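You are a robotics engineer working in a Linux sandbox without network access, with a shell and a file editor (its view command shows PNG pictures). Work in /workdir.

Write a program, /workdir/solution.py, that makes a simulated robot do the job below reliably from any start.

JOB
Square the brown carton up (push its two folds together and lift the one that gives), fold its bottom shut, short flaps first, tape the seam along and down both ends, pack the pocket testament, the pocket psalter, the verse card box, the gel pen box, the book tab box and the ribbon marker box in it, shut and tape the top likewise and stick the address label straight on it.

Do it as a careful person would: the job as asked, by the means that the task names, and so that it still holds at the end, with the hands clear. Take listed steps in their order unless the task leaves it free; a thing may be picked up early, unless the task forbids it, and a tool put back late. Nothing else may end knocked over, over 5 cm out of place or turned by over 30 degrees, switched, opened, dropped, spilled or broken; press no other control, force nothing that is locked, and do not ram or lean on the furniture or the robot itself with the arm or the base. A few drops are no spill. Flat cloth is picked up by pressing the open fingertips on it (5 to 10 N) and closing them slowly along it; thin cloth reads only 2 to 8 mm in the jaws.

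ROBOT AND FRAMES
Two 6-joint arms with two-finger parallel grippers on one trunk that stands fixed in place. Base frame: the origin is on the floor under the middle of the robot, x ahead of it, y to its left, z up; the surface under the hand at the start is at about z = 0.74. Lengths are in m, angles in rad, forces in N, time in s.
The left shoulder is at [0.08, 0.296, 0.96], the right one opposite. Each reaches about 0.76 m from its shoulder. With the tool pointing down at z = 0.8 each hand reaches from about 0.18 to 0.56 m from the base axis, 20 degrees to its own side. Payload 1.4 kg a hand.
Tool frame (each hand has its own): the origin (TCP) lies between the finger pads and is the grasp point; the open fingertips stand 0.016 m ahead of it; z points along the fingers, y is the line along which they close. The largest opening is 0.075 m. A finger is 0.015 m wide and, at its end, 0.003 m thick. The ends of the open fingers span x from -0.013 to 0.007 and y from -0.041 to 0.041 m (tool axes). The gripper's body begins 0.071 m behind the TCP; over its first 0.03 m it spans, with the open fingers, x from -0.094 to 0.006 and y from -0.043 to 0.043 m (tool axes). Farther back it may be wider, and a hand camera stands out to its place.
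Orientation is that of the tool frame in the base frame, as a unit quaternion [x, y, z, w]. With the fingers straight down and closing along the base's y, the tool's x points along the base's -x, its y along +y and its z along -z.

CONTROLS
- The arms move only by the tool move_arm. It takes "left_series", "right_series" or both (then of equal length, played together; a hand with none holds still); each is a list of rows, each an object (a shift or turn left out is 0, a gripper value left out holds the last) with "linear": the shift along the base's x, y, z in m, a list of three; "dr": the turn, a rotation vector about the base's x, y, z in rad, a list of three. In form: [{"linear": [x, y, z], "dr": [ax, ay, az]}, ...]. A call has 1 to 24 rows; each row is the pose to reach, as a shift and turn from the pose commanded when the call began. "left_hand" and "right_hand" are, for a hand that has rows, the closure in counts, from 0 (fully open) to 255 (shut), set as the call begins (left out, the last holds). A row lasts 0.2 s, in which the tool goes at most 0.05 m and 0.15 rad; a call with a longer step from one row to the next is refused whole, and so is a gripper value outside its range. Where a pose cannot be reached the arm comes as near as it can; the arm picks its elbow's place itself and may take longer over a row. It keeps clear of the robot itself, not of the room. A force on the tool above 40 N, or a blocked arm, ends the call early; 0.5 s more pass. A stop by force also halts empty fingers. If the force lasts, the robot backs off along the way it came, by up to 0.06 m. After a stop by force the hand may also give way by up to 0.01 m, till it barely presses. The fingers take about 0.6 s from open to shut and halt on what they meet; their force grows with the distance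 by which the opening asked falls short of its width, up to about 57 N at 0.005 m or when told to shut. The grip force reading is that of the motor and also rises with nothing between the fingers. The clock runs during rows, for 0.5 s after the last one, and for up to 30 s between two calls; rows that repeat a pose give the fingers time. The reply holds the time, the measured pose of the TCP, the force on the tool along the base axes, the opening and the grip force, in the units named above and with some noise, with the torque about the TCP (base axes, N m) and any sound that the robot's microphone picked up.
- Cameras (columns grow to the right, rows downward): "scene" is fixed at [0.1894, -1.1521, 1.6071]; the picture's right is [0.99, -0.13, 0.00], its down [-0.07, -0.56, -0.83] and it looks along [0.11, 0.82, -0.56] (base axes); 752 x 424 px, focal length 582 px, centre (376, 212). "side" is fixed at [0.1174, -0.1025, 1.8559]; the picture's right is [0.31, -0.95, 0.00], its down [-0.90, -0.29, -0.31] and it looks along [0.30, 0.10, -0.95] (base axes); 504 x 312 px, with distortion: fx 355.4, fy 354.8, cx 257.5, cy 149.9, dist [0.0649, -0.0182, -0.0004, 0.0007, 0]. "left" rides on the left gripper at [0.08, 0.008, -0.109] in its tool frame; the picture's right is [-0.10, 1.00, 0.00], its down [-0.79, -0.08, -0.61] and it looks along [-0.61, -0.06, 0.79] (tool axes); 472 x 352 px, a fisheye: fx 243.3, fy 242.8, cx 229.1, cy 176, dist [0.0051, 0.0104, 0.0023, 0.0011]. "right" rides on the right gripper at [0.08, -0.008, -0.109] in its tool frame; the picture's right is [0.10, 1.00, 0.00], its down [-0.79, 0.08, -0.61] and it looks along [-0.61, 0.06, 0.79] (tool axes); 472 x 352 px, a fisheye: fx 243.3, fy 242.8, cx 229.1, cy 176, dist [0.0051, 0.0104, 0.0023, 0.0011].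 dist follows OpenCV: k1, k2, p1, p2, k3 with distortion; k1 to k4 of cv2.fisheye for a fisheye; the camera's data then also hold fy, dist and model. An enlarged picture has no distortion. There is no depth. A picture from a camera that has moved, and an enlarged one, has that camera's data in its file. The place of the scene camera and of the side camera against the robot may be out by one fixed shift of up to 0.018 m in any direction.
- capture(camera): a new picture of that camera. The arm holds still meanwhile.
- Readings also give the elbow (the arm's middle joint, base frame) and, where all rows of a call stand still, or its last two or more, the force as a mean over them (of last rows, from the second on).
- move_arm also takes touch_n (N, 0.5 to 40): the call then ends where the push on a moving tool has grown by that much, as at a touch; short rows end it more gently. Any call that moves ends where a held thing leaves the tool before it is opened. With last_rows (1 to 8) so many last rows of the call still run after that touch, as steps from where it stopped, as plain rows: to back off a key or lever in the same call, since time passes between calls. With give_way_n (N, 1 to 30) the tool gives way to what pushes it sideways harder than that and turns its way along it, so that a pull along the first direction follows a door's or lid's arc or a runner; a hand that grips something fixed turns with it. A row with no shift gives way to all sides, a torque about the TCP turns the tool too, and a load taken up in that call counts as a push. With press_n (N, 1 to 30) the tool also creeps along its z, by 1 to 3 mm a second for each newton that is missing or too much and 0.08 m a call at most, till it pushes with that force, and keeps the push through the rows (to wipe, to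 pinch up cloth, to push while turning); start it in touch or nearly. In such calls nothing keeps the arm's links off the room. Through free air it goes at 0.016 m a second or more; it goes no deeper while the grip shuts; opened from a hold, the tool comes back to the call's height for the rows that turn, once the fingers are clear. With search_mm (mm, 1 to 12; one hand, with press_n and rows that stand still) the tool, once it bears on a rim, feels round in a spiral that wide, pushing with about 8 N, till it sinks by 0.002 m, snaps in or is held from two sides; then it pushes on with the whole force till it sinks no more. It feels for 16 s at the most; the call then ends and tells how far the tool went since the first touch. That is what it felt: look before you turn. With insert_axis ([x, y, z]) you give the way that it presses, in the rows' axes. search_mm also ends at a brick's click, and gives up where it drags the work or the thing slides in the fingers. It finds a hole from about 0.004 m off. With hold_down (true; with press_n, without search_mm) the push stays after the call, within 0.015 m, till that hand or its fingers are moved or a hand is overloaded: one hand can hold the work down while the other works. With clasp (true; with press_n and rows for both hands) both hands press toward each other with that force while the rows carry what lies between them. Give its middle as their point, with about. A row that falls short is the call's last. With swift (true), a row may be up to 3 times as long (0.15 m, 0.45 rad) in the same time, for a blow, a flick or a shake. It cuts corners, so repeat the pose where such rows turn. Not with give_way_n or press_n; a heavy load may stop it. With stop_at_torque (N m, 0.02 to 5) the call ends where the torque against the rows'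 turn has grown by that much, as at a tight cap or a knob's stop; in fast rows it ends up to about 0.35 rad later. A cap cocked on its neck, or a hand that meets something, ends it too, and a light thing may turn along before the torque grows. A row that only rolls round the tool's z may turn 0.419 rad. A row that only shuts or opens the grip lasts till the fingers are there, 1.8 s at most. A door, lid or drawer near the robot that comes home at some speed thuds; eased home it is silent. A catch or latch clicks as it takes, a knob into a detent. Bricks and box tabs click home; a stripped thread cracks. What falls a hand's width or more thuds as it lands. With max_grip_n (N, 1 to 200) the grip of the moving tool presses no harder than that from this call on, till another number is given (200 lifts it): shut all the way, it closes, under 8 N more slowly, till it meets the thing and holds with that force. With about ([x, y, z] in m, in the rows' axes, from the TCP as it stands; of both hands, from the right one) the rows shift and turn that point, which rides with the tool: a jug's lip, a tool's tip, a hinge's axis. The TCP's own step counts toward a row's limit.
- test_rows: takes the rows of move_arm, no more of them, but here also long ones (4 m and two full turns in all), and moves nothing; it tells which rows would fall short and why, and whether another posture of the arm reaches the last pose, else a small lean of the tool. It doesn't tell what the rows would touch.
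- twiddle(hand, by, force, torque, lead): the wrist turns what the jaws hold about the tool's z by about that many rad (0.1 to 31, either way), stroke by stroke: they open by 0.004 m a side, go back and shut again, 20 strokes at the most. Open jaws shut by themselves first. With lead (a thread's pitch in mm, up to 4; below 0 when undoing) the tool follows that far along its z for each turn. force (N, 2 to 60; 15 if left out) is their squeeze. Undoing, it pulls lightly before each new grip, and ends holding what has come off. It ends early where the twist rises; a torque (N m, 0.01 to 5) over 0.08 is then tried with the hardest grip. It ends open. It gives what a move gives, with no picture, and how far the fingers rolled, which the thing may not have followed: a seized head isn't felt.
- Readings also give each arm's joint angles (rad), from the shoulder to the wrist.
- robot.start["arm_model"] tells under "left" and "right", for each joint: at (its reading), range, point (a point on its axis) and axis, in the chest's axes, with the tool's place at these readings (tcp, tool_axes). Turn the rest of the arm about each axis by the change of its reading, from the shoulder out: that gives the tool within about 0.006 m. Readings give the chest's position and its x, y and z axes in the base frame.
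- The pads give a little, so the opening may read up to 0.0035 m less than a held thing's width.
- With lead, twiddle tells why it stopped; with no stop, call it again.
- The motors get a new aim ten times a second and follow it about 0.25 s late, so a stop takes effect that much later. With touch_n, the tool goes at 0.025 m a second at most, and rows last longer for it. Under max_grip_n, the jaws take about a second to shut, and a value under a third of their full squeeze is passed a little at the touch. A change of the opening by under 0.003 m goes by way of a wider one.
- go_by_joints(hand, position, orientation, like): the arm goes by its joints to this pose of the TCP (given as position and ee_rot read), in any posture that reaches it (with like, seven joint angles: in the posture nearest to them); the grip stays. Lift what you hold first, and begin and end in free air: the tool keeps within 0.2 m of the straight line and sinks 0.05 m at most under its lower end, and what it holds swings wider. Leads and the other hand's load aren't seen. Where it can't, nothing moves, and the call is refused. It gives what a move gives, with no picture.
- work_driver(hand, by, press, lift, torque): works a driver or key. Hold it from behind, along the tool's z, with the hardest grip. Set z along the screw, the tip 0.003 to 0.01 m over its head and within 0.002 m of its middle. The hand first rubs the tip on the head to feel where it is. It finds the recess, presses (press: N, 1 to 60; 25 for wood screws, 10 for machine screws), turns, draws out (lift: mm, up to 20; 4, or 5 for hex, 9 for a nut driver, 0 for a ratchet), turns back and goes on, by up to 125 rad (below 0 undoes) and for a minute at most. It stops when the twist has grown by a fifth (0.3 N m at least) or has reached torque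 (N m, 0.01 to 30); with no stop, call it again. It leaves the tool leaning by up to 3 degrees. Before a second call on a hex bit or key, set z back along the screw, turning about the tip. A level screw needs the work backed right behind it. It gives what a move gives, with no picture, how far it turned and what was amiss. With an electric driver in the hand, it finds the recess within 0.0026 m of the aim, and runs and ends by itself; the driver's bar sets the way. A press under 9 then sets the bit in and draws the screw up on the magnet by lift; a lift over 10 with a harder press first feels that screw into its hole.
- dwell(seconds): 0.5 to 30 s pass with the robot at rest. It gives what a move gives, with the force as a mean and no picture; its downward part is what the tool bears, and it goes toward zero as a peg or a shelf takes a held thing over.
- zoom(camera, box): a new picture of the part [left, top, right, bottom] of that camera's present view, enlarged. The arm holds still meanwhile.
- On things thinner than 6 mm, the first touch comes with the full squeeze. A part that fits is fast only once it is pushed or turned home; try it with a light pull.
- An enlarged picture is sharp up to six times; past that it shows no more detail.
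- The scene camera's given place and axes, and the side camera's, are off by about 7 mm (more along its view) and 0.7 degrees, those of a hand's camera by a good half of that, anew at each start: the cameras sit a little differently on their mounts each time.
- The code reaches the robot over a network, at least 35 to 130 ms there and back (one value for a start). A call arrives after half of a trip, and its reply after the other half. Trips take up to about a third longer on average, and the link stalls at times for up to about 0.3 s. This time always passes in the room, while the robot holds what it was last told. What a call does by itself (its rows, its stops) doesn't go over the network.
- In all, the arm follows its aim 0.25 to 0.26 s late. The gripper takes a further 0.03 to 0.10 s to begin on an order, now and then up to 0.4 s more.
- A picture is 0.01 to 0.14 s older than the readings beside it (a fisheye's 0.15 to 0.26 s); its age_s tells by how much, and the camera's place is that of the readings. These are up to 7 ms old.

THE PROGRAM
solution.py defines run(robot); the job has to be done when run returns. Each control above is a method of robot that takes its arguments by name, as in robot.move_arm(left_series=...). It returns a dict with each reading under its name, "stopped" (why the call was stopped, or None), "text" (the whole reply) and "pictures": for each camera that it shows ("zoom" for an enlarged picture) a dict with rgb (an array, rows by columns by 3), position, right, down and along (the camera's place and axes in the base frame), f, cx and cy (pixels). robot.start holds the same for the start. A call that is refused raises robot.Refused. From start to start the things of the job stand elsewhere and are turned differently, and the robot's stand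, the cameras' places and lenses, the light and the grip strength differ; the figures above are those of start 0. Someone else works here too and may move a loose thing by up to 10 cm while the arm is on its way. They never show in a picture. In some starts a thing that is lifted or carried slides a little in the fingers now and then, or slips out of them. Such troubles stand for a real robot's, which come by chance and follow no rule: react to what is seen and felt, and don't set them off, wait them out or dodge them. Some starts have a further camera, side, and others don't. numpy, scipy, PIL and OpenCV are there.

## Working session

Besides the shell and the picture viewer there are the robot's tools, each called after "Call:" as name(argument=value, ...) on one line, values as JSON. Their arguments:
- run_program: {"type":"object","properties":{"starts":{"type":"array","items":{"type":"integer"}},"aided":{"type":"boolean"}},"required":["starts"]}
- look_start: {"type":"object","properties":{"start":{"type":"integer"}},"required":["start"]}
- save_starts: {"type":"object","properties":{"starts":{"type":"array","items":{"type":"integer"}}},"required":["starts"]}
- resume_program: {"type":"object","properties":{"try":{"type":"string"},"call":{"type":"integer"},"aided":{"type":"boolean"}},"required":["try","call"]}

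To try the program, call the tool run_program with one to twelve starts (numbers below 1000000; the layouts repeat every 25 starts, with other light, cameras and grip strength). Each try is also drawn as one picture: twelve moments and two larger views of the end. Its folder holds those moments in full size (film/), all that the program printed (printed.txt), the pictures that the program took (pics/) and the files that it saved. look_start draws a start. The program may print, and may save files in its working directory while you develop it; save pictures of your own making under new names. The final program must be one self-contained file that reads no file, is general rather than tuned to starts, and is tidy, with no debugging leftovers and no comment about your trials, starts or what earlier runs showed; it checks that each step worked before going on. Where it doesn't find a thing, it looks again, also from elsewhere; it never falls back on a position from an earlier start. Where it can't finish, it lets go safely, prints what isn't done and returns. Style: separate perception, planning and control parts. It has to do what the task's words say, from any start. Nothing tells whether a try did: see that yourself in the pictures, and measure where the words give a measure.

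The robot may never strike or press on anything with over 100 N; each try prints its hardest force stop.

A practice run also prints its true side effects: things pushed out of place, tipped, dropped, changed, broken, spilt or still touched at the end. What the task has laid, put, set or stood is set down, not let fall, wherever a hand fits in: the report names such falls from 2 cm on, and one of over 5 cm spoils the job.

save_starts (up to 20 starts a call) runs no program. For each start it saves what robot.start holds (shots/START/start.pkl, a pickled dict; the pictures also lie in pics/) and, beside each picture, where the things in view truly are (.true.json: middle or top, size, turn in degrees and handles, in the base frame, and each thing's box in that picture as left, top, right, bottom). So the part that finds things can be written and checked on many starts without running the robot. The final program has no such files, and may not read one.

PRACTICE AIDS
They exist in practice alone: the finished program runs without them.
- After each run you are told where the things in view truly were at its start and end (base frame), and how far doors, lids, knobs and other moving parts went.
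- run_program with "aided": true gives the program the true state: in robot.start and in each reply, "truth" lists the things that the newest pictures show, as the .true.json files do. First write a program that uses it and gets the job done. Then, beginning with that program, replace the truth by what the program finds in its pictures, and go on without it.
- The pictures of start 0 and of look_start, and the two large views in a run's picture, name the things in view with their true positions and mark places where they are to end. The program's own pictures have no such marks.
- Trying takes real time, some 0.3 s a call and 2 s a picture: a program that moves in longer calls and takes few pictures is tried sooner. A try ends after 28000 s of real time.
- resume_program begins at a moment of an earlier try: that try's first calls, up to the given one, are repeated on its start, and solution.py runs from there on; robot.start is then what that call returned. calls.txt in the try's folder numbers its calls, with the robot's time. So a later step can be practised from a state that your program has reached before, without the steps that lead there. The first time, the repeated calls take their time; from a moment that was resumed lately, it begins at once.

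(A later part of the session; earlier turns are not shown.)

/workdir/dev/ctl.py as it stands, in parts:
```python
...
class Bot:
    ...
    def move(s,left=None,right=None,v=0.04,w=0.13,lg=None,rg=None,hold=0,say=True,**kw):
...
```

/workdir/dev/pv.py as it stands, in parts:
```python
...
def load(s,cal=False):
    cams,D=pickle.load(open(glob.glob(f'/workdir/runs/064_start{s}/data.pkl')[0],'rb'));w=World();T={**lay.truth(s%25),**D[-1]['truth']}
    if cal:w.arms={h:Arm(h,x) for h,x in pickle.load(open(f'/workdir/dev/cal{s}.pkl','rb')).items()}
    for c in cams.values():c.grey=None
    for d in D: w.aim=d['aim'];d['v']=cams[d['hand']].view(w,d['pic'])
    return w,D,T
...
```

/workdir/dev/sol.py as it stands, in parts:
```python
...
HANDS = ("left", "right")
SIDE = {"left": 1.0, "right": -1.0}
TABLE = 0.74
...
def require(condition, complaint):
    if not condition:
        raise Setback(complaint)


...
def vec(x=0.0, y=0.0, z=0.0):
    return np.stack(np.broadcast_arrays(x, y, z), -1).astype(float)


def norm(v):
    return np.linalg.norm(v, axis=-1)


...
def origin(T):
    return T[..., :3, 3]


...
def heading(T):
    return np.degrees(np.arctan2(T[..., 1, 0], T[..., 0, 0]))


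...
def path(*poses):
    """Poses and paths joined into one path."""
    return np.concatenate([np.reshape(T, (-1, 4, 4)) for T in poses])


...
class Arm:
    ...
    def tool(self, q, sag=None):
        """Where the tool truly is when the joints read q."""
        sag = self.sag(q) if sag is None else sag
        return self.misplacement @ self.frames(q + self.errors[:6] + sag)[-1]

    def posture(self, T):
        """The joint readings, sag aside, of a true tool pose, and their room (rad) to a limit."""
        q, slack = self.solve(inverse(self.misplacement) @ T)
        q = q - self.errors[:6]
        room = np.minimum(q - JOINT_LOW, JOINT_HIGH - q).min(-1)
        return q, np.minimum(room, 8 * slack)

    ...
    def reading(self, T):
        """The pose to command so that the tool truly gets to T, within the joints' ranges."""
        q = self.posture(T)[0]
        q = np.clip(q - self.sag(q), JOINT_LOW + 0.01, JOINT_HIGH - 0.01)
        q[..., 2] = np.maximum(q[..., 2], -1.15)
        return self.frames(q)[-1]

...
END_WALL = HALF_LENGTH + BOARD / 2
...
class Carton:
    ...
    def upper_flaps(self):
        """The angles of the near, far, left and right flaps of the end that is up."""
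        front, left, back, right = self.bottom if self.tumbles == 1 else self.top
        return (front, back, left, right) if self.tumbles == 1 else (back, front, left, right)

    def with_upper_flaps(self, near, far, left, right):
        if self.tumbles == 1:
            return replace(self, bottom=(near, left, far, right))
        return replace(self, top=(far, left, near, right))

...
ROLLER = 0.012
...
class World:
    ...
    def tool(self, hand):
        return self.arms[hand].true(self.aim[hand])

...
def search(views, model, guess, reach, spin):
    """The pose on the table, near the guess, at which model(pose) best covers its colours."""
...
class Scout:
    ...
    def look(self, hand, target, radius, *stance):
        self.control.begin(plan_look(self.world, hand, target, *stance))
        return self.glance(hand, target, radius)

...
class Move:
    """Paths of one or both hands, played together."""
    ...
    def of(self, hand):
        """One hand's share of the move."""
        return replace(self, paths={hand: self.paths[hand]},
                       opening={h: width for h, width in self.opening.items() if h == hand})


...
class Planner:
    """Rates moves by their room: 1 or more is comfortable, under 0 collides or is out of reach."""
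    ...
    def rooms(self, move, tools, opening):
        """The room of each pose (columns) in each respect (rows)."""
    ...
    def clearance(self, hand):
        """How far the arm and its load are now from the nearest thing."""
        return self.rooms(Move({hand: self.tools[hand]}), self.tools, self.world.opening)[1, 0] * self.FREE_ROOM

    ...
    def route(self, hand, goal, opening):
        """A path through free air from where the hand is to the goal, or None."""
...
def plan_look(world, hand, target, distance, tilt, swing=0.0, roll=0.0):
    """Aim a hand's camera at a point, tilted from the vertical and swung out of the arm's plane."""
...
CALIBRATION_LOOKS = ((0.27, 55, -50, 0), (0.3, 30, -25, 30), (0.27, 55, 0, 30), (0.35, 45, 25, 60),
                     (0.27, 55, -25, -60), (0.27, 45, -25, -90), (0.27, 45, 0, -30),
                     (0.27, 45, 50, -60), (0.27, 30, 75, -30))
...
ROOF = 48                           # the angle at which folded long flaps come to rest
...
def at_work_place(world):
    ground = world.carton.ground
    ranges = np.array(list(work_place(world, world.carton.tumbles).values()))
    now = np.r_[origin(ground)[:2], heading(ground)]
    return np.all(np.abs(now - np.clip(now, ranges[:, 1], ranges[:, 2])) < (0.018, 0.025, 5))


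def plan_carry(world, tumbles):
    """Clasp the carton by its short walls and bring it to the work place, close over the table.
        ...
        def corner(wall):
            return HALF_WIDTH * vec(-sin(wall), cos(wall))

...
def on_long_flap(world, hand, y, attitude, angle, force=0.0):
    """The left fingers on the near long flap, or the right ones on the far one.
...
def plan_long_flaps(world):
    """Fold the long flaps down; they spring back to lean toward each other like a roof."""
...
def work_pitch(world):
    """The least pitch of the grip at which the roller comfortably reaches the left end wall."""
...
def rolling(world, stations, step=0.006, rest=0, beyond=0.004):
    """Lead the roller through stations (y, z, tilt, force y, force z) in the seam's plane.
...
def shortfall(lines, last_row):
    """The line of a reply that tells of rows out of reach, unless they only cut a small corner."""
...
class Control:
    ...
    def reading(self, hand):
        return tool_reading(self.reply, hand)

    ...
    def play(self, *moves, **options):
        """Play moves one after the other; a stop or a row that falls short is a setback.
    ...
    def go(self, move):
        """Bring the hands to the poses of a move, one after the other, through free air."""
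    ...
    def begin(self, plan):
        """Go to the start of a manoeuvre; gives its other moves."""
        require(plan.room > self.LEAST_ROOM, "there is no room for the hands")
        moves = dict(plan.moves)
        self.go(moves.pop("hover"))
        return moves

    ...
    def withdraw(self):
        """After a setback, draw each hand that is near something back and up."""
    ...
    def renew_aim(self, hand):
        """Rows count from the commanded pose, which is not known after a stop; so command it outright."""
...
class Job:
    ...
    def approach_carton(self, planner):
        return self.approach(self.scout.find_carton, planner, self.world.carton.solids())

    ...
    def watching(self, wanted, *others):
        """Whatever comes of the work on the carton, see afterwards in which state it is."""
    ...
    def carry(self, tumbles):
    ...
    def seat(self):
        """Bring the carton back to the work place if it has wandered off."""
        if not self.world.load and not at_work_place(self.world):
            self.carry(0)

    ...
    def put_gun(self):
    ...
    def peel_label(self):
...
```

Call:
run_program(starts=[408], aided=true)

```text
start 408: the program crashed; ended at 13 s after 5 calls; force stops 0; side effects: none; picture: runs/098_start408/film.png
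truly, at the start (base frame, m): brown carton middle [0.386, 0.007, 0.742], turned -101.0 degrees; pocket testament middle [0.216, 0.15, 0.752], turned 24.0 degrees; brown carton inside top [0.342, 0.016, 0.818], turned -101.0 degrees; pocket psalter middle [0.214, 0.289, 0.749], turned 116.0 degrees; verse card box middle [0.366, 0.183, 0.752], turned -115.0 degrees; gel pen box middle [0.45, 0.288, 0.751], turned 112.0 degrees; book tab box middle [0.309, 0.285, 0.75], turned 5.0 degrees; ribbon marker box middle [0.578, 0.187, 0.75], turned 78.0 degrees; address label middle [0.405, -0.535, 0.815], turned -84.0 degrees; brown carton front bottom flap middle [0.299, 0.024, 0.742], turned to 0.0 degrees (shut 90.0, open 0.0); brown carton back bottom flap middle [0.269, -0.123, 0.751], turned to 0.0 degrees (shut 90.0, open 0.0); brown carton left bottom flap middle [0.31, 0.058, 0.748], turned to 0.0 degrees (shut 90.0, open 0.0); brown carton back wall middle [0.357, -0.14, 0.751], turned to 178.0 degrees (shut 90.0, open 0.0); brown carton right bottom flap middle [0.266, -0.158, 0.744], turned to -0.0 degrees (shut 90.0, open 0.0); brown carton left wall middle [0.393, 0.041, 0.748], turned to 2.0 degrees (shut 90.0, open 0.0); brown carton right wall middle [0.35, -0.175, 0.744], turned to 2.0 degrees (shut 90.0, open 0.0)
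truly, at the end (base frame, m): brown carton middle [0.386, 0.007, 0.742], turned -101.0 degrees; pocket testament middle [0.216, 0.15, 0.752], turned 24.0 degrees; brown carton inside top [0.342, 0.016, 0.818], turned -101.0 degrees; pocket psalter middle [0.214, 0.289, 0.749], turned 116.0 degrees; verse card box middle [0.366, 0.183, 0.752], turned -115.0 degrees; gel pen box middle [0.45, 0.288, 0.751], turned 112.0 degrees; book tab box middle [0.309, 0.285, 0.75], turned 5.0 degrees; ribbon marker box middle [0.578, 0.187, 0.75], turned 78.0 degrees; address label middle [0.405, -0.535, 0.815], turned -84.0 degrees; brown carton left bottom flap middle [0.31, 0.058, 0.748], turned to 0.0 degrees (shut 90.0, open 0.0); brown carton right bottom flap middle [0.266, -0.158, 0.744], turned to -0.0 degrees (shut 90.0, open 0.0); brown carton back bottom flap middle [0.269, -0.123, 0.751], turned to 0.0 degrees (shut 90.0, open 0.0); brown carton back wall middle [0.357, -0.14, 0.751], turned to 178.0 degrees (shut 90.0, open 0.0); brown carton right wall middle [0.35, -0.175, 0.744], turned to 2.0 degrees (shut 90.0, open 0.0); brown carton front bottom flap middle [0.299, 0.024, 0.742], turned to 0.0 degrees (shut 90.0, open 0.0); brown carton right top flap middle [0.433, -0.191, 0.744], turned to -0.0 degrees (shut 90.0, open 0.0)
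truly, parts that move: brown carton front bottom flap turns from 90 (shut) to 0 (open) degrees: 0 at the start, 0 to 0 on the way, 0 at the end; brown carton back bottom flap turns from 90 (shut) to 0 (open) degrees: 0 at the start, 0 to 0 on the way, 0 at the end; brown carton left bottom flap turns from 90 (shut) to 0 (open) degrees: 0 at the start, 0 to 0 on the way, 0 at the end; brown carton back wall turns from 90 (shut) to 0 (open) degrees: 178 at the start, 178 to 178 on the way, 178 at the end; brown carton right bottom flap turns from 90 (shut) to 0 (open) degrees: -0 at the start, -0 to -0 on the way, -0 at the end; brown carton left wall turns from 90 (shut) to 0 (open) degrees: 2 at the start, 2 to 2 on the way, 2 at the end; brown carton right wall turns from 90 (shut) to 0 (open) degrees: 2 at the start, 2 to 2 on the way, 2 at the end; brown carton right top flap turns from 90 (shut) to 0 (open) degrees: -0 at the start, -0 to -0 on the way, -0 at the end
 plan drag 0.13 2.1s pitch=41.9 yaw=-5.18 roll=110 hover:l.free[0]=0.13(finger/stand)
[0.358 0.289 0.74 ]
11
[[  3.08   3.33   3.58   3.83   4.08   4.32]
 [  1.13   0.54  -0.01  -0.36  -0.64  -0.97]
 [119.75 119.75 119.75 119.75 119.75 119.75]
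 [  4.08   4.29   3.99   3.71   3.44   3.23]
 [  7.13   7.05   7.02   7.03   7.09   7.19]]
  !4 left hand out of reach, approached as far as the arm can: row 16 (row 16: the arm would meet the robot's body; short by 0.007 m and 0.105 rad)
[[ 0.003 -0.     0.002]
 [-0.004 -0.002 -0.007]
 [-0.012 -0.004 -0.016]
 [-0.019 -0.005 -0.024]
 [-0.028 -0.007 -0.032]] [  7.  24.  35.  69.   4. -52.] [ 13.  29.  44.  63.   6. -79.]
refused it found no way there; nothing moved
[0.028 0.007 0.032]
Traceback (most recent call last):
  File "solution.py", line 21, in run
    job.shot('a',origin(goal),.2);job.hands('h')
    ~~~~~~~~^^^^^^^^^^^^^^^^^^^^^
  File "/workdir/dev/rig.py", line 139, in shot
    p=s.scene_data if cam=='scene' else OPT['side'];H,W=p['rgb'].shape[:2];X=origin(s.world.carton.mouth) if X is None else X
      ^^^^^^^^^^^^
AttributeError: 'Dev' object has no attribute 'scene_data'
```

```bash
cd /workdir; grep -n "STAND" -A8 src/30_things.py | head -24; grep -n "class World" -A60 src/30_things.py
```

```text
140:STAND = [Solid(at(0, 0, 0.824), vec(0.159, 0.455, 0.028)), Solid(at(0, 0, 0.85), vec(0.13, 0.455, 0.02)),
141-         Solid(at(-0.07, 0, 1.3), vec(0.04, 0.04, 0.45))]
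142-
143-
144-def fixed_solids(flat):
145-    """The table, and a slanted keep-out zone behind the flat carton, where the sheet leans."""
146-    x, y, _ = origin(flat.ground @ at(y=-HALF_WIDTH))
147-    return [Solid(at(0.6, 0, TABLE - 0.1), vec(1.0, 1.5, 0.1)),
148-            Solid(on_table(x + 0.165, y) @ Ry(25) @ at(0.1, 0, 0.15), vec(0.1, 0.17, 0.15))]
152:class World:
153-    """All that the program believes about the robot and the table."""
154-
155-    arms: dict = field(default_factory=lambda: {hand: Arm(hand) for hand in HANDS})
156-    aim: dict = field(default_factory=dict)         # hand -> commanded pose, as the robot reads
157-    opening: dict = field(default_factory=lambda: dict.fromkeys(HANDS, FULL_OPENING))
158-    load: dict = field(default_factory=dict)        # hand -> held solids, in the tool frame
159-    fixed: list = field(default_factory=list)
160-    items: dict = field(default_factory=dict)       # name -> ground frame, while on the table
161-    packed: dict = field(default_factory=dict)      # name -> ground frame, in that of the carton
162-    carton: Carton = None
163-    zone: tuple = None                              # least and greatest x, then y, for the carton
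164-    gun: np.ndarray = None                          # while it lies on the table
165-    gun_home: np.ndarray = None
166-    hold: np.ndarray = None                         # the arguments of gun_grip, while it is held
167-    feeder: np.ndarray = None                       # the label's frame on its feeder
168-
169-    def tool(self, hand):
170-        return self.arms[hand].true(self.aim[hand])
171-
172-    def hold_gun(self, hold):
173-        self.gun, self.hold = None, np.array(hold, float)
174-        self.load["right"] = gun_solids(inverse(gun_grip(*hold)))
175-
176-    def obstacles(self):
177-        groups = {name: item_solids(name, ground) for name, ground in self.items.items()}
178-        groups["table"], groups["fixed"] = self.fixed[:1], self.fixed[1:]
179-        groups["packed"] = [solid for name, berth in self.packed.items()
180-                            for solid in item_solids(name, self.carton.ground @ berth)]
181-        for name, state, solids in (("carton", self.carton, Carton.solids),
182-                                    ("gun", self.gun, gun_solids),
183-                                    ("feeder", self.feeder, feeder_solids)):
184-            if state is not None:
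185-                groups[name] = solids(state)
186-        return groups
```

```bash
cd /workdir
tools/lg 402 094 'step 6 ' 'step 7 ' | head -24; W=200 tools/log 'stop|no room|missed' 402 094;  echo; W=210 tools/lg 416 094 'step 4 ' 'step 5 ' | grep -v '#' | head -20
```

```text
== step 6 call 304 733s cpu 85 stand it upright
 plan carry 1.04 1.3s x=.406 y=-.0116 yaw=-2.78 margin=.0256 nearer=-.00303 spread=.0562 left_dip=34.8 right_dip=14.7 left_cone=34.5 right_cone=36.4 c
 *313 stayed True q .59@3 0s
 #314 carry.near l:e[-1 1 0] F[-1 2 4] r:e[-1 -1 0] F[-1 -1 4] | c[.328,-.052,.866] y-85.0 t90 lb=93
 #315 carry.clasp l:e[7 7 -7] F[-1 15 -1] r:e[14 -8 -2] F[0 -14 3] | c[.331,-.053,.866] y-85.0 t90 lb=93
 #317 carry.turn l:e[-5 9 -10] F[-7 11 3] r:e[-1 -9 -13] F[-5 -11 0] | c[.415,-.015,.906] y-92.0 t179
 #318 carry.land l:e[-5 11 -5] F[-5 15 6] r:e[0 -9 -7] F[4 -18 3] | c[.418,-.014,.895] y-93.0 t180
 #319 carry.free l:e[0 0 -1] F[2 0 -3] r:e[-1 0 0] F[-1 1 -2] | c[.417,-.014,.895] y-93.0 t180
 *329 carton 406,-7,-1 t2 w87 true 0,0,1 t2 w88 q .64 .52 1s
 plan carry .61 8.1s x=.434 y=-.0394 yaw=3.26 margin=.0308 nearer=.03 spread=.0447 left_dip=34.5 right_dip=19.5 left_cone=34.6 right_cone=3.7 cone_gai
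 *338 stayed True q .74@2 0s
 #339 carry.near l:e[0 0 1] F[-1 2 5] r:e[-2 0 0] F[-1 -1 4] | c[.417,-.014,.895] y-93.0 t180
 #340 carry.clasp l:e[10 7 -4] F[-2 14 -4] r:e[12 -8 -2] F[-1 -15 -4] | c[.42,-.015,.895] y-92.0 t180
 #342 carry.turn l:e[-1 10 -12] F[-7 10 2] r:e[-3 -10 -8] F[-8 -9 2] | c[.522,-.041,.813] y-88.0 t91
 #343 carry.land l:e[-5 14 -11] F[-7 13 2] r:e[-5 -11 -1] F[-7 -12 8] | c[.521,-.04,.796] y-89.0 t90
 #344 carry.free l:e[0 -1 -2] F[0 -1 -4] r:e[0 1 -2] F[-2 1 -1] | c[.522,-.04,.792] y-89.0 t90
 *354 carton 435,-35,3 t3 w87 0/0/0/0 true -1,-1,0 t3 w88 1/-1/1/-0 q .77 .47 1s
== step 7 call 354 872s cpu 98 pack the goods
stopped in row 5 (right hand): the force on the tool passed its limit at 46 N (the readings are from after the stop); the commanded pose is now the measured one

== step 4 call 233 531s cpu 67 tape the bottom
 *236 gun tilt 0/0 home 0,1,0 true 3,-4,1 q .71 0s
 plan take_gun 1.71 .0s pitch=20 rear=66 slide=0 lag=1 
 *239 stayed True q .81@1 0s
 plan show_gun 3.00 .0s y=-.04 z=.095 tilt=40 
 *252 hold 146 -1 -1 true [-6. 5. -2.] tilt 88/91 yaw 87/93.0 q .71@7 .83@12 .67 0s
 plan show_gun 3.78 .0s y=-.27 z=.03 tilt=40 
 plan tack .96 .0s hold_y=.08 hold_lean=40 start_y=0 run_tilt=45 
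 *256 stayed False q .76@7 0s
 plan show_gun 3.78 .0s y=-.27 z=.03 tilt=40 
 *263 carton 382,-38,-1 t1 w89 51/51/86/88 true 2,-1,0 t1 w88 52/52/91/92 q .82 1s
 plan tack .98 .1s hold_y=.08 hold_lean=40 start_y=-.000679 run_tilt=46.3 
 plan strip_end 1.13 .0s lean=55 depth=.03 tilt=57 
 plan show_gun 3.80 .0s y=-.27 z=.03 tilt=40 
 *294 carton 382,-34,-1 t1 w89 90/91/85/84 true 1,1,-1 t1 w88 89/90/91/92 q .90 .86 .90 .90 .89 .86 3s
 plan show_gun 3.07 .0s y=-.04 z=.095 tilt=40 
 *301 hold 147 -3 -5 true [-5. 6. -1.] tilt 90/93 yaw 91/96.0 q .71@3 .84@2 .57 0s
 plan show_gun 3.82 .0s y=-.27 z=.03 tilt=40 
 plan strip -.73 7.4s hold_y=.08 hold_yaw=-56.5 hold_lean=73 tilt=13 run_tilt=45.4 crest:r.joint[1]=-.73[57 40 -76 83 41 52]
tape the bottom: there is no room for the hands
```

```bash
cd /workdir; W=600 tools/log '.' 402 094 | grep -B7 -A4 'stopped in' | sed -E "s/ (gun|label|box|testament|psalter)\[[^]]*\] y[-0-9.]+ t[0-9]+//g" | cut -c1-170;  echo; W=210 tools/lg 416 094 'no room' 'step 5 ' | grep -E 'hold|plan strip ' | head -8; echo; for s in 400 402 404 407 408 411 413 416 418 421; do W=200 tools/log 'plan strip ' $s 094 | awk -v s=$s '{print s,$3,$7,$8,$9,$10,$11,$12,$13,$14}' | cut -c1-100; done; cat src/54_plan_tape.py
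```

```text
== step 16 call 674 1564s cpu 148 lay the label on
 plan carry -0.61 8.4s x=0.427 y=-0.00937 yaw=3.41 margin=0.023 nearer=0.0241 spread=0.04 left_dip=65 right_dip=65 left_cone=34.2 right_cone=38 cone_gain=1.05 ease=4.58 n
 *682 stayed True q .67@1 0s
 #683 carry.near l:e[0 0 1] F[0 1 2] r:e[9 2 27] F[-4 -8 32] | carton[0.527,-0.048,0.792] y-95.0 t90
 #684 carry.clasp l:e[10 12 -12] F[0 21 2] r:e[17 -10 16] F[-6 -27 29] | carton[0.527,-0.048,0.792] y-95.0 t90
 #685 carry.turn l:e[10 16 -28] F[3 19 -7] r:e[14 -10 3] F[-1 -22 10] | carton[0.511,-0.01,0.792] y-91.0 t90
 #686 carry.land l:e[11 22 -17] F[-1 10 1] r:e[17 -15 20] F[-4 -9 4] | carton[0.512,-0.009,0.792] y-91.0 t90
stopped in row 5 (right hand): the force on the tool passed its limit at 46 N (the readings are from after the stop); the commanded pose is now the measured one
 *698 carton 427,-13,-2 t3 w86 89/94/87/80 true -1,0,0 t3 w88 90/90/92/90 q .83 .83 1s
 *701 label -2,-4,0 q .94 0s
 plan peel .99 .1s pitch=33.2 yaw=0 
 plan peel 1.25 .0s pitch=36.5 yaw=21.5 

 *314 hold 147 -2 -6 true [-4. 6. -2.] tilt 90/92 yaw 90/95.0 q .73@3 .85@2 .55 0s
 plan strip -.61 7.7s hold_y=.08 hold_yaw=-56.4 hold_lean=73 tilt=13 run_tilt=45.3 crest:r.joint[1]=-.61[58 40 -76 82 42 52]
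 #319 strip.hold l:e[32 -29 59] F[-2 1 16] ROLL[7 -274 30] t39 d[1 -7 -1]T92 | c[.291,-.034,.862] y-9.0 t88
 *359 hold 151 -3 -7 true [-4. 6. -2.] tilt 88/94 yaw 93/97.0 q .71@4 .83@3 .56 0s

400 .53 hold_lean=73 tilt=13 run_tilt=44.8 press:arms[0]=0.53 roll 0:arms[0]=0.53  
400 .62 hold_lean=73 tilt=13 run_tilt=44.4 near:arms[2]=0.62 press:arms[0]=0.70   
402 .59 hold_lean=73 tilt=13 run_tilt=45.6 press:arms[0]=0.59 roll 0:arms[0]=0.59  
402 .59 hold_lean=73 tilt=13 run_tilt=45.6 press:arms[0]=0.59 roll 0:arms[0]=0.59  
402 .82 hold_lean=73 tilt=11.1 run_tilt=45.3 near:arms[2]=0.83 meet:arms[0]=0.82   
402 .82 hold_lean=73 tilt=11.1 run_tilt=45.3 near:arms[2]=0.83 meet:arms[0]=0.82   
404 .53 hold_lean=73 tilt=13 run_tilt=44.8 press:arms[0]=0.53 roll 0:arms[0]=0.53  
404 .86 hold_lean=73 tilt=12.1 run_tilt=44.2 near:arms[2]=0.86    
407 .58 hold_lean=73 tilt=13 run_tilt=44.4 press:arms[0]=0.58 roll 0:arms[0]=0.58  
407 .79 hold_lean=73 tilt=13 run_tilt=45.2 crest:r.joint[1]=0.79[53 39 -54 56 36
408 .47 hold_lean=73 tilt=13 run_tilt=45.5 press:arms[0]=0.47 roll 0:arms[0]=0.47  
408 .95 hold_lean=73 tilt=10.4 run_tilt=44.9     
411 .50 hold_lean=73 tilt=13 run_tilt=44.9 near:arms[2]=0.50 press:arms[0]=0.54   
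413 .49 hold_lean=73 tilt=13 run_tilt=45.2 press:arms[0]=0.49 roll 0:arms[0]=0.49  
413 .63 hold_lean=73 tilt=11.8 run_tilt=45.4 press:arms[0]=0.63 roll 0:arms[0]=0.63  
416 -0.73 hold_lean=73 tilt=13 run_tilt=45.4 crest:r.joint[1]=-0.73[57 40 -76 83 41
416 -0.61 hold_lean=73 tilt=13 run_tilt=45.3 crest:r.joint[1]=-0.61[58 40 -76 82 42
416 .89 hold_lean=73 tilt=11.6 run_tilt=44.3 press:arms[0]=0.89 roll 0:arms[0]=0.89  
418 .77 hold_lean=73 tilt=13 run_tilt=45.3 near:arms[2]=0.77 press:arms[0]=0.85   
418 .88 hold_lean=73 tilt=10.4 run_tilt=45.1 near:arms[2]=0.88    
421 .50 hold_lean=73 tilt=13 run_tilt=44.8 near:arms[2]=0.50    
421 .64 hold_lean=73 tilt=13 run_tilt=45.3 near:arms[2]=0.64    
# ======================================================================================
# Planning: the tape gun
# ======================================================================================

LEFT_END_PUSH, SEAM_PUSH, RIGHT_END_PUSH = 6.0, 12.0, 9.0      # the roller's, to make the tape stick
END_TILT = 57                       # of the gun, such that the blade stays off the right wall


def bearing_gun(world, gun, grip, force=(0, 0, 0), weight=GUN_WEIGHT):
    """What to aim at so that the held gun gets to a pose and its roller exerts the force."""
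    arm, (roller, balance) = world.arms["right"], place(inverse(grip), [(0, 0, 0), GUN_BALANCE])
    return arm.pressing(arm.pressing(gun @ grip, (0, 0, weight), balance), force, roller)


def work_pitch(world):
    """The least pitch of the grip at which the roller comfortably reaches the left end wall."""
    for pitch in range(148, 169, 4):
        crest = rolling(replace(world, hold=(pitch,)), [(END_WALL + ROLLER, 0, 12, -3.5, 0)])
        if world.arms["right"].posture(crest.paths["right"])[1] > 0.2:
            break
    return pitch


def swivel(gun, hold, pitch, rear, slide, lag):
    """The tool's path from a grip on the lying gun to the hold, the roller's end on the table."""
    share, foot = np.linspace(0, 1, 20), at(ROLLER, 0, -GUN_HALF_WIDTH)
    reared = gun @ at(slide * share) @ foot @ Ry(rear * share) @ inverse(foot)
    return reared @ gun_grip(pitch + (hold[0] - pitch) * share ** lag, hold[1], hold[2] * share)


SWIVEL_RANGES = dict(pitch=(20, -25, 35), rear=(66, 55, 78), slide=(0, -0.03, 0.08), lag=(1, 1, 1.8))


def plan_take_gun(world):
    """Grip the handle lightly and rear the gun up, so that it swivels to the working grip."""
    arm, hold = world.arms["right"], (work_pitch(world), 0, 0)
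    work = dict(touch=("table",), ignore=("gun",))

    def build(**values):
        way = swivel(world.gun, hold, **values)
        return {"hover": Move({"right": at(z=0.06) @ way[0]}, opening={"right": 0.05}),
                "lower": Move({"right": way[0]}, 0.02, 1, touch=("table", "gun")),
                "swivel": Move({"right": arm.pressing(way[1:], (0, 0, GUN_WEIGHT / 2))}, 0.015, 2, **work),
                "lift": Move({"right": at(z=0.06) @ way[-1]}, 0.015, **work)}

    return Planner(world).tune(build, **SWIVEL_RANGES)


def plan_put_gun(world):
    """The reverse of taking it."""
    arm, grip = world.arms["right"], gun_grip(*world.hold)
    work = dict(touch=("table",))

    def build(**values):
        way = swivel(world.gun_home, world.hold, **values)[::-1]
        return {"hover": Move({"right": bearing_gun(world, at(z=0.045) @ way[0] @ inverse(grip), grip)}),
                "land": Move({"right": way[0]}, 0.008, 2, **work),
                "swivel": Move({"right": arm.pressing(way, (0, 0, 1.5))}, 0.015, 2, **work),
                "free": Move({"right": at(z=0.06) @ way[-1]}, 0.03, opening={"right": 0.05}, **work)}

    return Planner(replace(world, load={})).tune(build, **SWIVEL_RANGES)


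def plan_fetch_gun(world):
    """Lift the stray gun as it lies, gripped close to its balance, and lay it flat in its place."""
    near = ("table", "feeder", "carton")

    def tuned(flip):
        def build(pitch, along, yaw):
            grip = gun_grip(pitch, along) @ Rz(flip)
            home = world.gun_home @ shift(GUN_BALANCE) @ Rz(yaw) @ inverse(shift(GUN_BALANCE))
            carried = dict(touch=near, ignore=("gun",))
            return {"hover": Move({"right": at(z=0.02) @ world.gun @ at(z=0.04) @ grip}, opening={"right": 0.06}),
                    "lower": Move({"right": world.gun @ grip}, 0.01, 1, touch=(*near, "gun")),
                    "lift": Move({"right": bearing_gun(world, at(z=0.06) @ world.gun, grip)}, 0.012, **carried),
                    "over": Move({"right": bearing_gun(world, at(z=0.06) @ home, grip)}, **carried),
                    "land": Move({"right": at(z=0.003) @ home @ grip}, 0.008, 2, **carried)}

        return Planner(world).tune(build, pitch=(15, -35, 45), along=(0.04, 0.02, 0.045), yaw=(0, -50, 50))

    return max(tuned(0), tuned(180), key=lambda plan: min(plan.room, 0.8) - abs(plan.values["yaw"]) / 100)


def rolling(world, stations, step=0.006, rest=0, beyond=0.004):
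    """Lead the roller through stations (y, z, tilt, force y, force z) in the seam's plane.

    It is aimed a little beyond the seam, since the gun's weight and the push swing it toward the robot.
    """
    mouth, grip = world.carton.mouth, gun_grip(*world.hold)
    y, z, tilt, force_y, force_z = np.array(stations, float).T
    gun = mouth @ at(beyond - 0.0007 * force_z, y, z) @ Ry(90) @ Rz(tilt)
    force = rotate(mouth, vec(0, force_y, force_z))
    feel = {"right": Contact(origin(inverse(grip)), origin(gun[-1]), unit(force[-1]))} if force[-1].any() else {}
    return Move({"right": bearing_gun(world, gun, grip, force)}, step, rest, touch=("carton",),
                ignore=("packed",), feel=feel)


def plan_show_gun(world, y=-0.04, z=0.095):
    """Hold the gun over the line of the seam."""
    def build(y, z, tilt):
        return {"hover": Move(rolling(world, [(y, z, tilt, 0, 0)]).paths)}

    return Planner(world).tune(build, y=(y, y - 0.08, y + 0.04), z=(z, z, 0.12), tilt=(40, 20, 60))


def run_out(world, start_y, start_tilt, run_tilt):
    """Set the roller down on the seam, and roll it to the right end and off it."""
    y, tilt = np.linspace((start_y, start_tilt), (0.008 - END_WALL, run_tilt), 4).T
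    moves = {"touch": rolling(world, [(start_y, ROLLER, start_tilt, 0, force) for force in (0, -4)], rest=1),
             "press": rolling(world, [(start_y, ROLLER, start_tilt, 0, -SEAM_PUSH)], 0.008, 1)}
    for leg in range(4):
        moves[f"roll {leg}"] = rolling(world, [(y[leg], ROLLER, tilt[leg], 0, -SEAM_PUSH)])
    moves["over"] = rolling(world, [(-END_WALL - 0.008, ROLLER + 0.004, END_TILT, 0, -2),
                                    (-END_WALL - ROLLER - 0.012, ROLLER, END_TILT, 0, 0)])
    return moves


def plan_tack(world):
    """Two fingertips shut the long flaps while a short strip is laid toward the right."""
    mouth, left = world.carton.mouth, world.arms["left"]

    def build(hold_y, hold_lean, start_y, run_tilt):
        def fingers(z, force):
            tool = mouth @ at(0, hold_y, z) @ Rx(-hold_lean) @ Rz(-90) @ DOWN @ FROM_TIP
            return left.pressing(tool, vec(z=-np.asarray(force)))

        return {"hover": Move({"left": fingers(0.085, 0)}, opening={"left": 0.066}),
                "hold": Move({"left": fingers([0.05, 0.025, 0], [0, 6, 18])}, 0.008, 1, touch=("carton",)),
                "near": rolling(world, [(start_y, 0.06, run_tilt, 0, 0)]),
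                **run_out(world, start_y, run_tilt, run_tilt)}

    shut = replace(world, carton=world.carton.with_upper_flaps(90, 90, 90, 90))
    return Planner(shut).tune(build, hold_y=(0.08, 0.06, 0.09), hold_lean=(40, 25, 55),
                              start_y=(0, -0.025, 0.02), run_tilt=(45, 25, 60))


def plan_strip(world):
    """The left hand steadies the carton while a strip is laid up the left wall and along the seam."""
    mouth, left = world.carton.mouth, world.arms["left"]
    wall = END_WALL + ROLLER

    def build(hold_y, hold_yaw, hold_lean, tilt, run_tilt):
        spread = min(0.07, 0.018 / max(abs(sin(hold_yaw)), 0.1))

        def fingers(z, force):
            tool = mouth @ at(-0.06, hold_y, z) @ Rz(hold_yaw) @ Ry(-hold_lean) @ DOWN @ FROM_TIP
            return left.pressing(tool, vec(z=-np.asarray(force)))

        return {"hover": Move({"left": fingers(0.04, 0)}, opening={"left": spread}),
                "hold": Move({"left": fingers([0.005, 0], [0, 17])}, 0.008, 1, touch=("carton",)),
                "near": rolling(world, [(0, 0.05, run_tilt, 0, 0), (wall + 0.02, 0.035, tilt + 10, 0, 0),
                                        (wall + 0.02, -0.046, tilt, 0, 0)], 0.02),
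                "meet": rolling(world, [(wall, -0.046, tilt, -3, 0)], rest=1),
                "set": rolling(world, [(wall, -0.046, tilt, -LEFT_END_PUSH, 0)], rest=1),
                "up": rolling(world, [(wall, -0.01, tilt, -LEFT_END_PUSH, 0)]),
                "crest": rolling(world, [(wall + 0.006, -0.002, tilt, 0, 0),
                                         (wall + 0.006, ROLLER + 0.008, tilt, 0, 0),
                                         (END_WALL - 0.01, ROLLER + 0.008, tilt, 0, 0)]),
                **run_out(world, END_WALL - 0.01, tilt, run_tilt)}

    return Planner(world).tune(build, hold_y=(0.073, 0.03, 0.08), hold_yaw=(-52, -68, -10),
                               hold_lean=(71, 50, 73), tilt=(10, 5, 13), run_tilt=(45, 25, 60))


def plan_strip_end(world):
    """The left hand backs the carton up while the strip is led down the right wall and cut."""
    mouth, left = world.carton.mouth, world.arms["left"]
    wall = -END_WALL - ROLLER

    def build(lean, depth, tilt):
        def fingers(gap, force, lift=0.0):
            tool = (mouth @ at(0, END_WALL + gap, lift - depth) @ Rx(-lean) @ Rz(90) @ DOWN
                    @ at(0.004) @ FROM_TIP)
            return left.pressing(tool, rotate(mouth, vec(y=-force)))

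        def both(gap, z, tilt, force, step=0.006, rest=1, beyond=0.003):
            move = rolling(world, [(wall - gap, z, tilt, force, 0)], step, rest, beyond)
            return replace(move, paths={**move.paths, "left": fingers(0.003 + gap / 2, 0.9 * force)})

        return {"hover": Move({"left": fingers(0.025, 0, 0.01)}, opening={"left": 0.07}),
                "round": both(0.012, -0.02, tilt, 0, 0.008, 0),
                "near": both(0, -0.02, tilt, 0, 0.008, 0),
                "meet": both(0, -0.02, tilt, 3),
                "set": both(0, -0.014, tilt, 0.7 * RIGHT_END_PUSH),
                "press": both(0, -0.012, tilt, RIGHT_END_PUSH),
                "down": both(0, -0.053, tilt, RIGHT_END_PUSH),
                "cut": both(0, -0.056, 32, 5, 0.012, beyond=-0.006),
                "off": both(0.04, -0.05, 35, 0, 0.015, 0),
                "up": rolling(world, [(wall - 0.035, 0.03, 45, 0, 0)], 0.02)}

    return Planner(world).tune(build, lean=(55, 40, 75), depth=(0.03, 0.018, 0.04), tilt=(END_TILT, 52, 65))
```

```bash
cd /workdir; grep -n "def gun_grip" -A8 src/30_things.py; grep -n "def fit_hold" -A16 src/42_fitting.py; for s in 400 402 404 407 408 411 413 416 418 421; do W=200 tools/log '\* *[0-9]+ hold' $s 094 | awk -v s=$s 'BEGIN{printf "%s: ",s}{printf "%s %s %s | ",$3,$4,$5}END{print ""}'; done; tools/py - <<'E'
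import pickle
from sol import *
for s in (400,402,404,407,408,413,416,418,421):
  for k in (4,14):
    w=pickle.load(open(f'runs/094_start{s}/snap{k:02d}.pkl','rb'))[3]['world']
    o=[]
    for p in (148,152,156):
      o.append([round(float(w.arms['right'].posture(rolling(replace(w,hold=h),[(END_WALL+ROLLER+d,z,12,f,0)]).paths['right'])[1][0]),2) for h,d,z,f in(((p,),0,0,-3.5),((p-1,-.003,-.005),.006,ROLLER+.008,0))])
    print(s,k,(origin(w.carton.ground)[:2]*1e3).round(),round(heading(w.carton.ground)),work_pitch(w),o)
E
```

```text
115:def gun_grip(pitch, along=0.0, across=0.0):
116-    """The tool in the gun's frame; at pitch 0 it points down on the lying gun."""
117-    return at(GRIP_ALONG + along, GUN_HANDLE_Y, across) @ Ry(-pitch) @ DOWN
118-
119-
120-def gun_solids(gun, tape="tape"):
121-    return [Solid(gun @ at(-0.233, GUN_HANDLE_Y), vec(0.062, 0.011, 0.015), "red"),
122-            Solid(gun @ at(-0.1055, 0.0605), vec(0.053, 0.053, 0.024), tape, "drum"),
123-            Solid(gun @ at(-0.1055, 0.0605, 0.0245), vec(0.038, 0.038, 0.0005), "red", "drum"),
160:def fit_hold(views, tool, guess):
161-    """How the tool holds the gun, and how well that fits."""
162-    def model(hold):
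163-        return gun_solids(tool @ inverse(gun_grip(*hold)), "card")      # gloss makes the roll pale
164-
165-    trials = [guess + (pitch, along, 0) for pitch in range(-40, 31, 4) for along in (-0.015, 0, 0.015)]
166-    hold = max(trials, key=lambda trial: agreement(views, model(trial)))
167-    x, quality = refine(views, lambda x: model(hold + x), [3, 0.004, 0.002])
168-    return hold + x, quality
169-
170-
171-def fit_pinch(views, tool, guess):
172-    """How the tool pinches the label, which may droop, and how well that fits."""
173-    def model(x):
174-        return label_solids(tool @ inverse(label_grip(*x)))
175-
176-    trials = [np.r_[guess, droop] + (yaw, 0, 0, 0) for yaw in range(-30, 31, 3) for droop in (-20, -10, 0, 10)]
400: 
402: 
404: 
407: 
408: 
411: 
413: 
416: 
418: 
421: 
400 4 [381. -18.] 5 156 [[0.09, -0.08], [0.19, 0.01], [0.29, 0.11]]
400 14 [386. -25.] 3 148 [[0.49, 0.33], [0.59, 0.42], [0.62, 0.52]]
402 4 [391. -38.] 2 152 [[0.13, -0.05], [0.23, 0.05], [0.33, 0.15]]
402 14 [442. -36.] -1 148 [[0.32, 0.17], [0.42, 0.26], [0.52, 0.36]]
404 4 [378. -15.] 4 156 [[0.09, -0.08], [0.19, 0.01], [0.29, 0.11]]
404 14 [428.  -4.] 5 148 [[0.34, 0.18], [0.44, 0.28], [0.54, 0.38]]
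407 4 [387. -41.] 2 152 [[0.19, 0.01], [0.29, 0.11], [0.39, 0.21]]
407 14 [442. -14.] 1 148 [[0.28, 0.13], [0.38, 0.23], [0.48, 0.32]]
408 4 [384. -48.] 4 148 [[0.26, 0.08], [0.36, 0.17], [0.46, 0.28]]
408 14 [447. -54.] -3 148 [[0.41, 0.25], [0.51, 0.35], [0.61, 0.44]]
413 4 [382.  11.] 4 160 [[-0.05, -0.22], [0.05, -0.13], [0.14, -0.03]]
413 14 [417.  20.] 9 148 [[0.31, 0.16], [0.41, 0.26], [0.51, 0.36]]
416 4 [383. -43.] 1 152 [[0.13, -0.05], [0.23, 0.05], [0.33, 0.15]]
416 14 [435. -31.] 4 148 [[0.39, 0.23], [0.49, 0.33], [0.59, 0.44]]
418 4 [397. -53.] 0 152 [[0.19, 0.02], [0.29, 0.11], [0.4, 0.21]]
418 14 [456. -63.] -1 148 [[0.46, 0.3], [0.56, 0.4], [0.66, 0.51]]
421 4 [387.  21.] 3 164 [[-0.15, -0.32], [-0.06, -0.23], [0.04, -0.13]]
421 14 [433.  23.] 4 152 [[0.13, -0.01], [0.23, 0.08], [0.33, 0.18]]
```

```bash
cd /workdir; for s in 400 402 404 407 408 411 413 416 418 421; do W=200 tools/log '^ *\*.* hold|find_hold' $s 094 | awk -v s=$s 'BEGIN{printf "%s: ",s}{printf "%s %s %s | ",$3,$4,$5}END{printf "   "}';  W=200 tools/log 'plan (take|put)_gun' $s 094 | awk '{printf "%s ",$3}END{print ""}'; done
```

```text
400: 153 -0 -6 | 155 -2 -19 | 154 -3 -18 | 151 6 -23 | 151 3 -22 | 151 3 -21 |    1.13 1.05 1.11 1.25 
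402: 152 7 -15 | 152 3 -16 | 152 1 -15 | 148 5 -8 | 148 2 -8 | 148 2 -8 |    1.71 2.77 1.71 2.76 
404: 152 -3 -10 | 154 -5 -20 | 153 -6 -17 | 149 1 -21 | 148 -3 -20 | 147 -4 -19 |    1.28 1.15 1.11 1.24 
407: 153 5 -15 | 151 3 -8 | 150 2 -8 | 145 3 0 | 145 1 -0 | 144 -1 -0 |    1.71 1.90 1.71 1.81 
408: 152 6 -15 | 151 3 -15 | 151 0 -15 | 145 7 -0 | 145 5 -0 | 143 3 -1 |    1.53 1.88 1.69 2.79 
411: 155 8 -10 | 160 8 -26 | 160 6 -24 |    1.17 1.73 
413: 161 8 -15 | 162 5 -18 | 161 5 -19 | 150 10 -12 | 149 6 -12 | 149 5 -16 |    1.25 1.08 1.17 .95 
416: 146 -1 -1 | 147 -3 -5 | 147 -2 -6 | 151 -3 -7 | 143 2 -6 | 143 0 -10 | 142 -1 -9 |    1.71 4.12 1.71 4.28 
418: 157 0 -0 | 154 -0 9 | 154 -1 8 | 151 -5 -1 | 151 -10 -0 | 152 -11 -0 |    1.71 3.23 1.71 3.35 
421: 169 9 -17 | 169 3 -18 | 170 2 -18 | 153 8 -15 | 152 5 -15 | 152 4 -18 |    1.26 1.35 1.71 1.38 
```

```bash
cd /workdir; tools/bak pre099; tools/ed <<'E'
# control
cut('60','def shortfall','class Control','''def shortfall(lines, last_row):
    """The line of a reply that tells of rows out of reach, unless a joint's limit only cut a small corner."""
    for line in lines:
        short = re.search(r"(\\d+) \\(.*at its end.*short by ([\\d.]+) m", line)
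        if "out of reach" in line and not (short and int(short[1]) < last_row and float(short[2]) < 0.015):
            return line
    return None


''')
sub('60','''        self.sounds = ""
        for hand''','''        self.sounds = ""
        self.at_work = dict.fromkeys(HANDS, False)      # whether the latest move went close to things
        for hand''')
sub('60','''        self.world.opening.update(move.opening)
''','''        self.world.opening.update(move.opening)
        self.at_work.update(dict.fromkeys(move.paths, bool(move.touch or move.ignore)))
''')
sub('60','''        for hand, poses in rows.items():
            self.world.aim[hand] = self.reading(hand) if trouble else poses[-1]
''','''        for hand in HANDS if self.reply["stopped"] else rows:
            self.world.aim[hand] = self.reading(hand) if trouble else rows[hand][-1]
''')
cut('60','    def go(self, move)','    def begin','''    def go(self, move):
        """Bring the hands to the poses of a move, one after the other, through free air."""
        waiting = list(move.paths)
        while waiting:
            blocked = [hand for hand in waiting if not self.travel(hand, move.of(hand))]
            require(blocked != waiting, "a hand has no free way")
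            waiting = blocked

    def travel(self, hand, move):
        """Take one hand to its pose, if there is a way."""
        goal, opening = path(move.paths[hand])[0], move.opening.get(hand, self.world.opening[hand])
        if opening < self.world.opening[hand] and Planner(self.world).clearance(hand, goal) < 0.012:
            self.play(Move({hand: self.world.tool(hand)}, rest=3, opening=move.opening))
        way = Planner(self.world).route(hand, goal, opening)
        if way is None:
            return False
        self.play(Move({hand: way}, 0.048, opening=move.opening))
        if norm(origin(self.reading(hand)) - origin(self.world.aim[hand])) > 0.01 and hand not in self.world.load:
            self.renew_aim(hand)
        return True

''')
sub('60','''            if Planner(self.world).clearance(hand) < 0.03:''','''            if self.at_work[hand] or Planner(self.world).clearance(hand, tool) < 0.03:''')
sub('50','''    def clearance(self, hand):
        """How far the arm and its load are now from the nearest thing."""
        return self.rooms(Move({hand: self.tools[hand]}), self.tools, self.world.opening)[1, 0] * self.FREE_ROOM''',
'''    def clearance(self, hand, tool):
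        """How far the arm and its load are from the nearest thing."""
        return self.rooms(Move({hand: tool}), self.tools, self.world.opening)[1, 0] * self.FREE_ROOM''')
sub('50','''        self.random = np.random.default_rng(0)
''','')
sub('50','''0.05, 0.02

    def __init__''','''0.05, 0.02
    random = np.random.default_rng(0)       # shared, so that a second try gets another plan

    def __init__''')
# scout
sub('45','''        for hand, s in SIDE.items():
            for distance, tilt, swing, roll in CALIBRATION_LOOKS:
                with suppress(Setback):
                    views.append(self.look(hand, middle, 0.27, distance, tilt, s * swing, s * roll))
''','''        for hand, s in SIDE.items():
            for distance, tilt, swing, roll in CALIBRATION_LOOKS:
                try:
                    views.append(self.look(hand, middle, 0.27, distance, tilt, s * swing, s * roll))
                except Setback:
                    self.control.withdraw()
            self.control.begin(plan_look(world, hand, vec(0.43, 0.38 * s, TABLE), 0.4, 20))
''')
# raise
cut('52','''                "catch": Move(''','''                "pin": Move(over''','''                "raise": Move(both, 0.01, 1, **work),
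''')
sub('52','''        half = np.searchsorted(up, 50)
''','')
sub('70','(0.008, 0.006, 0.0095)','(0.0093, 0.0105, 0.008)')
# fold
sub('52','[0, 2, 3, 12]','[0, 2, 3, 15]')
sub('52','def on_long_flap(world, hand, y, attitude, angle, force=0.0):','def on_long_flap(world, hand, alone, y, attitude, angle, force=0.0):')
sub('52','''    if world.packed:
        flank''','''    if alone:
        flank''')
sub('52','''def plan_long_flaps(world):
    """Fold the long flaps down; they spring back to lean toward each other like a roof."""''','''def plan_long_flaps(world, singly):
    """Fold the long flaps down, singly or together; they spring back to lean on each other like a roof."""''')
sub('52','(0.012, -0.025) if world.packed else','(-0.004, -0.041) if singly else')
sub('52','"left", near_y,','"left", singly, near_y,')
sub('52','"right", far_y,','"right", singly, far_y,')
sub('52','(32, 26, 38)) if world.packed else','(32, 26, 38)) if singly else')
cut('70','    def seat(self)','''        require(min(world.carton.upper_flaps) > 25''','''    def seat(self):
        """Bring the carton back to the work place if it has wandered off and there is room to clasp it."""
        world = self.world
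        if not world.load and not at_work_place(world) and plan_carry(world, 0).room > 0.1 - 0.1 * self.setbacks:
            self.carry(0)

    def fold(self):
        world, control = self.world, self.control
        self.seat()
        near_up, far_up = (angle < 25 for angle in world.carton.upper_flaps[:2])
        moves = self.approach_carton(plan_short_flaps)[1] if near_up and far_up else {}
        unpin = [moves.pop("unpin")] if "unpin" in moves else []
        singly = bool(world.packed) or near_up != far_up
        first, second = reversed(HANDS) if near_up and not far_up else HANDS
        states = [world.carton.with_upper_flaps(near, far, 86, 86) for near in (ROOF, 0) for far in (ROOF, 0)]
        with self.watching(*states):
            control.play(*moves.values())
            world.carton = states[-1]
            hover, *folding, free = plan_long_flaps(world, singly).moves.values()
            if singly:
                control.go(hover.of(first))
                control.play(*(replace(move.of(first), rest=0) for move in folding), *unpin)
                hover, folding = hover.of(second), [move.of(second) for move in folding]
            control.go(hover)
            control.play(*folding, free)
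''')
sub('54','[1] > 0.2:','[1] > 0.27:')
sub('70','''        world, scout = self.world, self.scout
        if self.bare and world.hold is None:''','''        world, scout = self.world, self.scout
        if self.setbacks % 2 == 0 and world.hold is not None:
            self.put_gun()      # for a fresh grip
        if self.bare and world.hold is None:''')
sub('70','''            self.seat()
            self.peel_label()''','''            if self.setbacks:
                self.seat()
            self.peel_label()''')
E
sed -n '125,190p' src/56_plan_goods.py; grep -n "HANDS =" src/*.py; cat tools/dry; grep -n "long_flaps" dev/*.py | grep -v sol.py | cut -c1-100
```

```text
def label_grip(yaw, along=0.0, across=0.0, pitch=0.0):
    """The tool in the frame of the label, whose free end it pinches from above and below."""
    return at(along - 0.03, across) @ Rz(yaw) @ Ry(pitch - 90) @ Rz(-90) @ DOWN @ FROM_TIP


def laying(spot, pinch, back, z):
    """The right hand, with the label sloping down from it to the spot; pinch: the arguments of label_grip."""
    yaw, along, across = pinch
    slope = spot @ at(0, along - 0.03 - np.asarray(back), z) @ Rx(-32 / cos(yaw)) @ Rz(90)
    return {"right": slope @ label_grip(yaw, 0.03, across)}


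def plan_peel(world):
    """Pinch the label's free end and lift it off the feeder."""
    work = dict(touch=("feeder", "carton"))

    def build(pitch, yaw):
        def pinch(x, z):
            return {"right": world.feeder @ Rz(yaw) @ at(x, 0, z) @ Rz(-yaw) @ label_grip(yaw, pitch=pitch)}

        return {"hover": Move(pinch(-0.04, 0.04), opening={"right": 0.031}),
                "enter": Move(pinch([-0.04, 0], 0), 0.01, 2, **work),
                "peel": Move(pinch([0, 0.01, 0, 0], [0.02, 0.045, 0.08, 0.13]), 0.006, **work),
                "later": Move(laying(label_spot(world), (yaw, 0, 0), [0, 0.055], [0.09, 0.045]), **work)}

    planner = Planner(world)
    plans = (planner.tune(build, pitch=(30, 25, 48), yaw=(0, *yaws)) for yaws in ((-40, 0), (0, 40)))
    return max(plans, key=lambda plan: plan.room)


def on_label(world, spot, lean, forward, along, z, force):
    """The left hand's parted fingertips across the label."""
    tool = spot @ at(0, along, z) @ Rz(forward) @ Rx(-lean) @ Rz(-90) @ DOWN @ FROM_TIP
    return {"left": world.arms["left"].pressing(tool, vec(z=-np.asarray(force)))}


def plan_label(world, pinch):
    """Lay the label along a long flap, far end first; the left hand pins that end."""
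    spot, work = label_spot(world), dict(touch=("carton",))
    lay = partial(laying, spot, pinch)

    def build(lean, forward):
        press = partial(on_label, world, spot, lean, forward)
        return {"hover": Move({**lay(-0.015, 0.09), **press(0.13, 0.06, 0)}, opening={"left": 0.036}),
                "lay": Move(lay([-0.015, -0.005, 0], [0.045, 0.025, 0.005]), 0.007, 1, **work),
                "pin": Move(press(0.036, [0.03, 0.003], [0, 9]), 0.01, 1, **work),
                "open": Move(lay(0, 0.016), rest=3, opening={"right": 0.025}, **work),
                "out": Move(lay([0.045, 0.055, 0.075], [0.025, 0.045, 0.07]), 0.008, **work),
                "free": Move(press(0.036, [0.015, 0.06], 0), 0.015, **work)}

    return Planner(world).tune(build, lean=(45, 30, 60), forward=(0, -10, 30))


def plan_dab(world, label):
    """Press the label on all along its length."""
    places = np.linspace(0.04, -0.04, 5)

    def build(lean, forward):
        press = partial(on_label, world, label @ Rz(-90), lean, forward)
        dabs = path(*(press(along, [0.018, 0.003, 0.003, 0.018], [0, 10, 10, 0])["left"] for along in places))
        return {"hover": Move(press(places[0], 0.05, 0), opening={"left": 0.036}),
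                "dab": Move({"left": dabs}, 0.009, touch=("carton",)),
                "free": Move(press(places[-1], 0.06, 0), touch=("carton",))}

    return Planner(world).tune(build, lean=(45, 30, 60), forward=(0, -10, 30))
src/00_head.py:20:HANDS = ("left", "right")
#!/bin/bash
/workdir/tools/build; OMP_NUM_THREADS=1 OPENBLAS_NUM_THREADS=1 python3 /workdir/dev/dry.py "$@"
dev/t20.py:6:    w.carton=Carton(on_table(x,y,yaw),tb,90);plan_long_flaps(w);P,b=B[-1]
```

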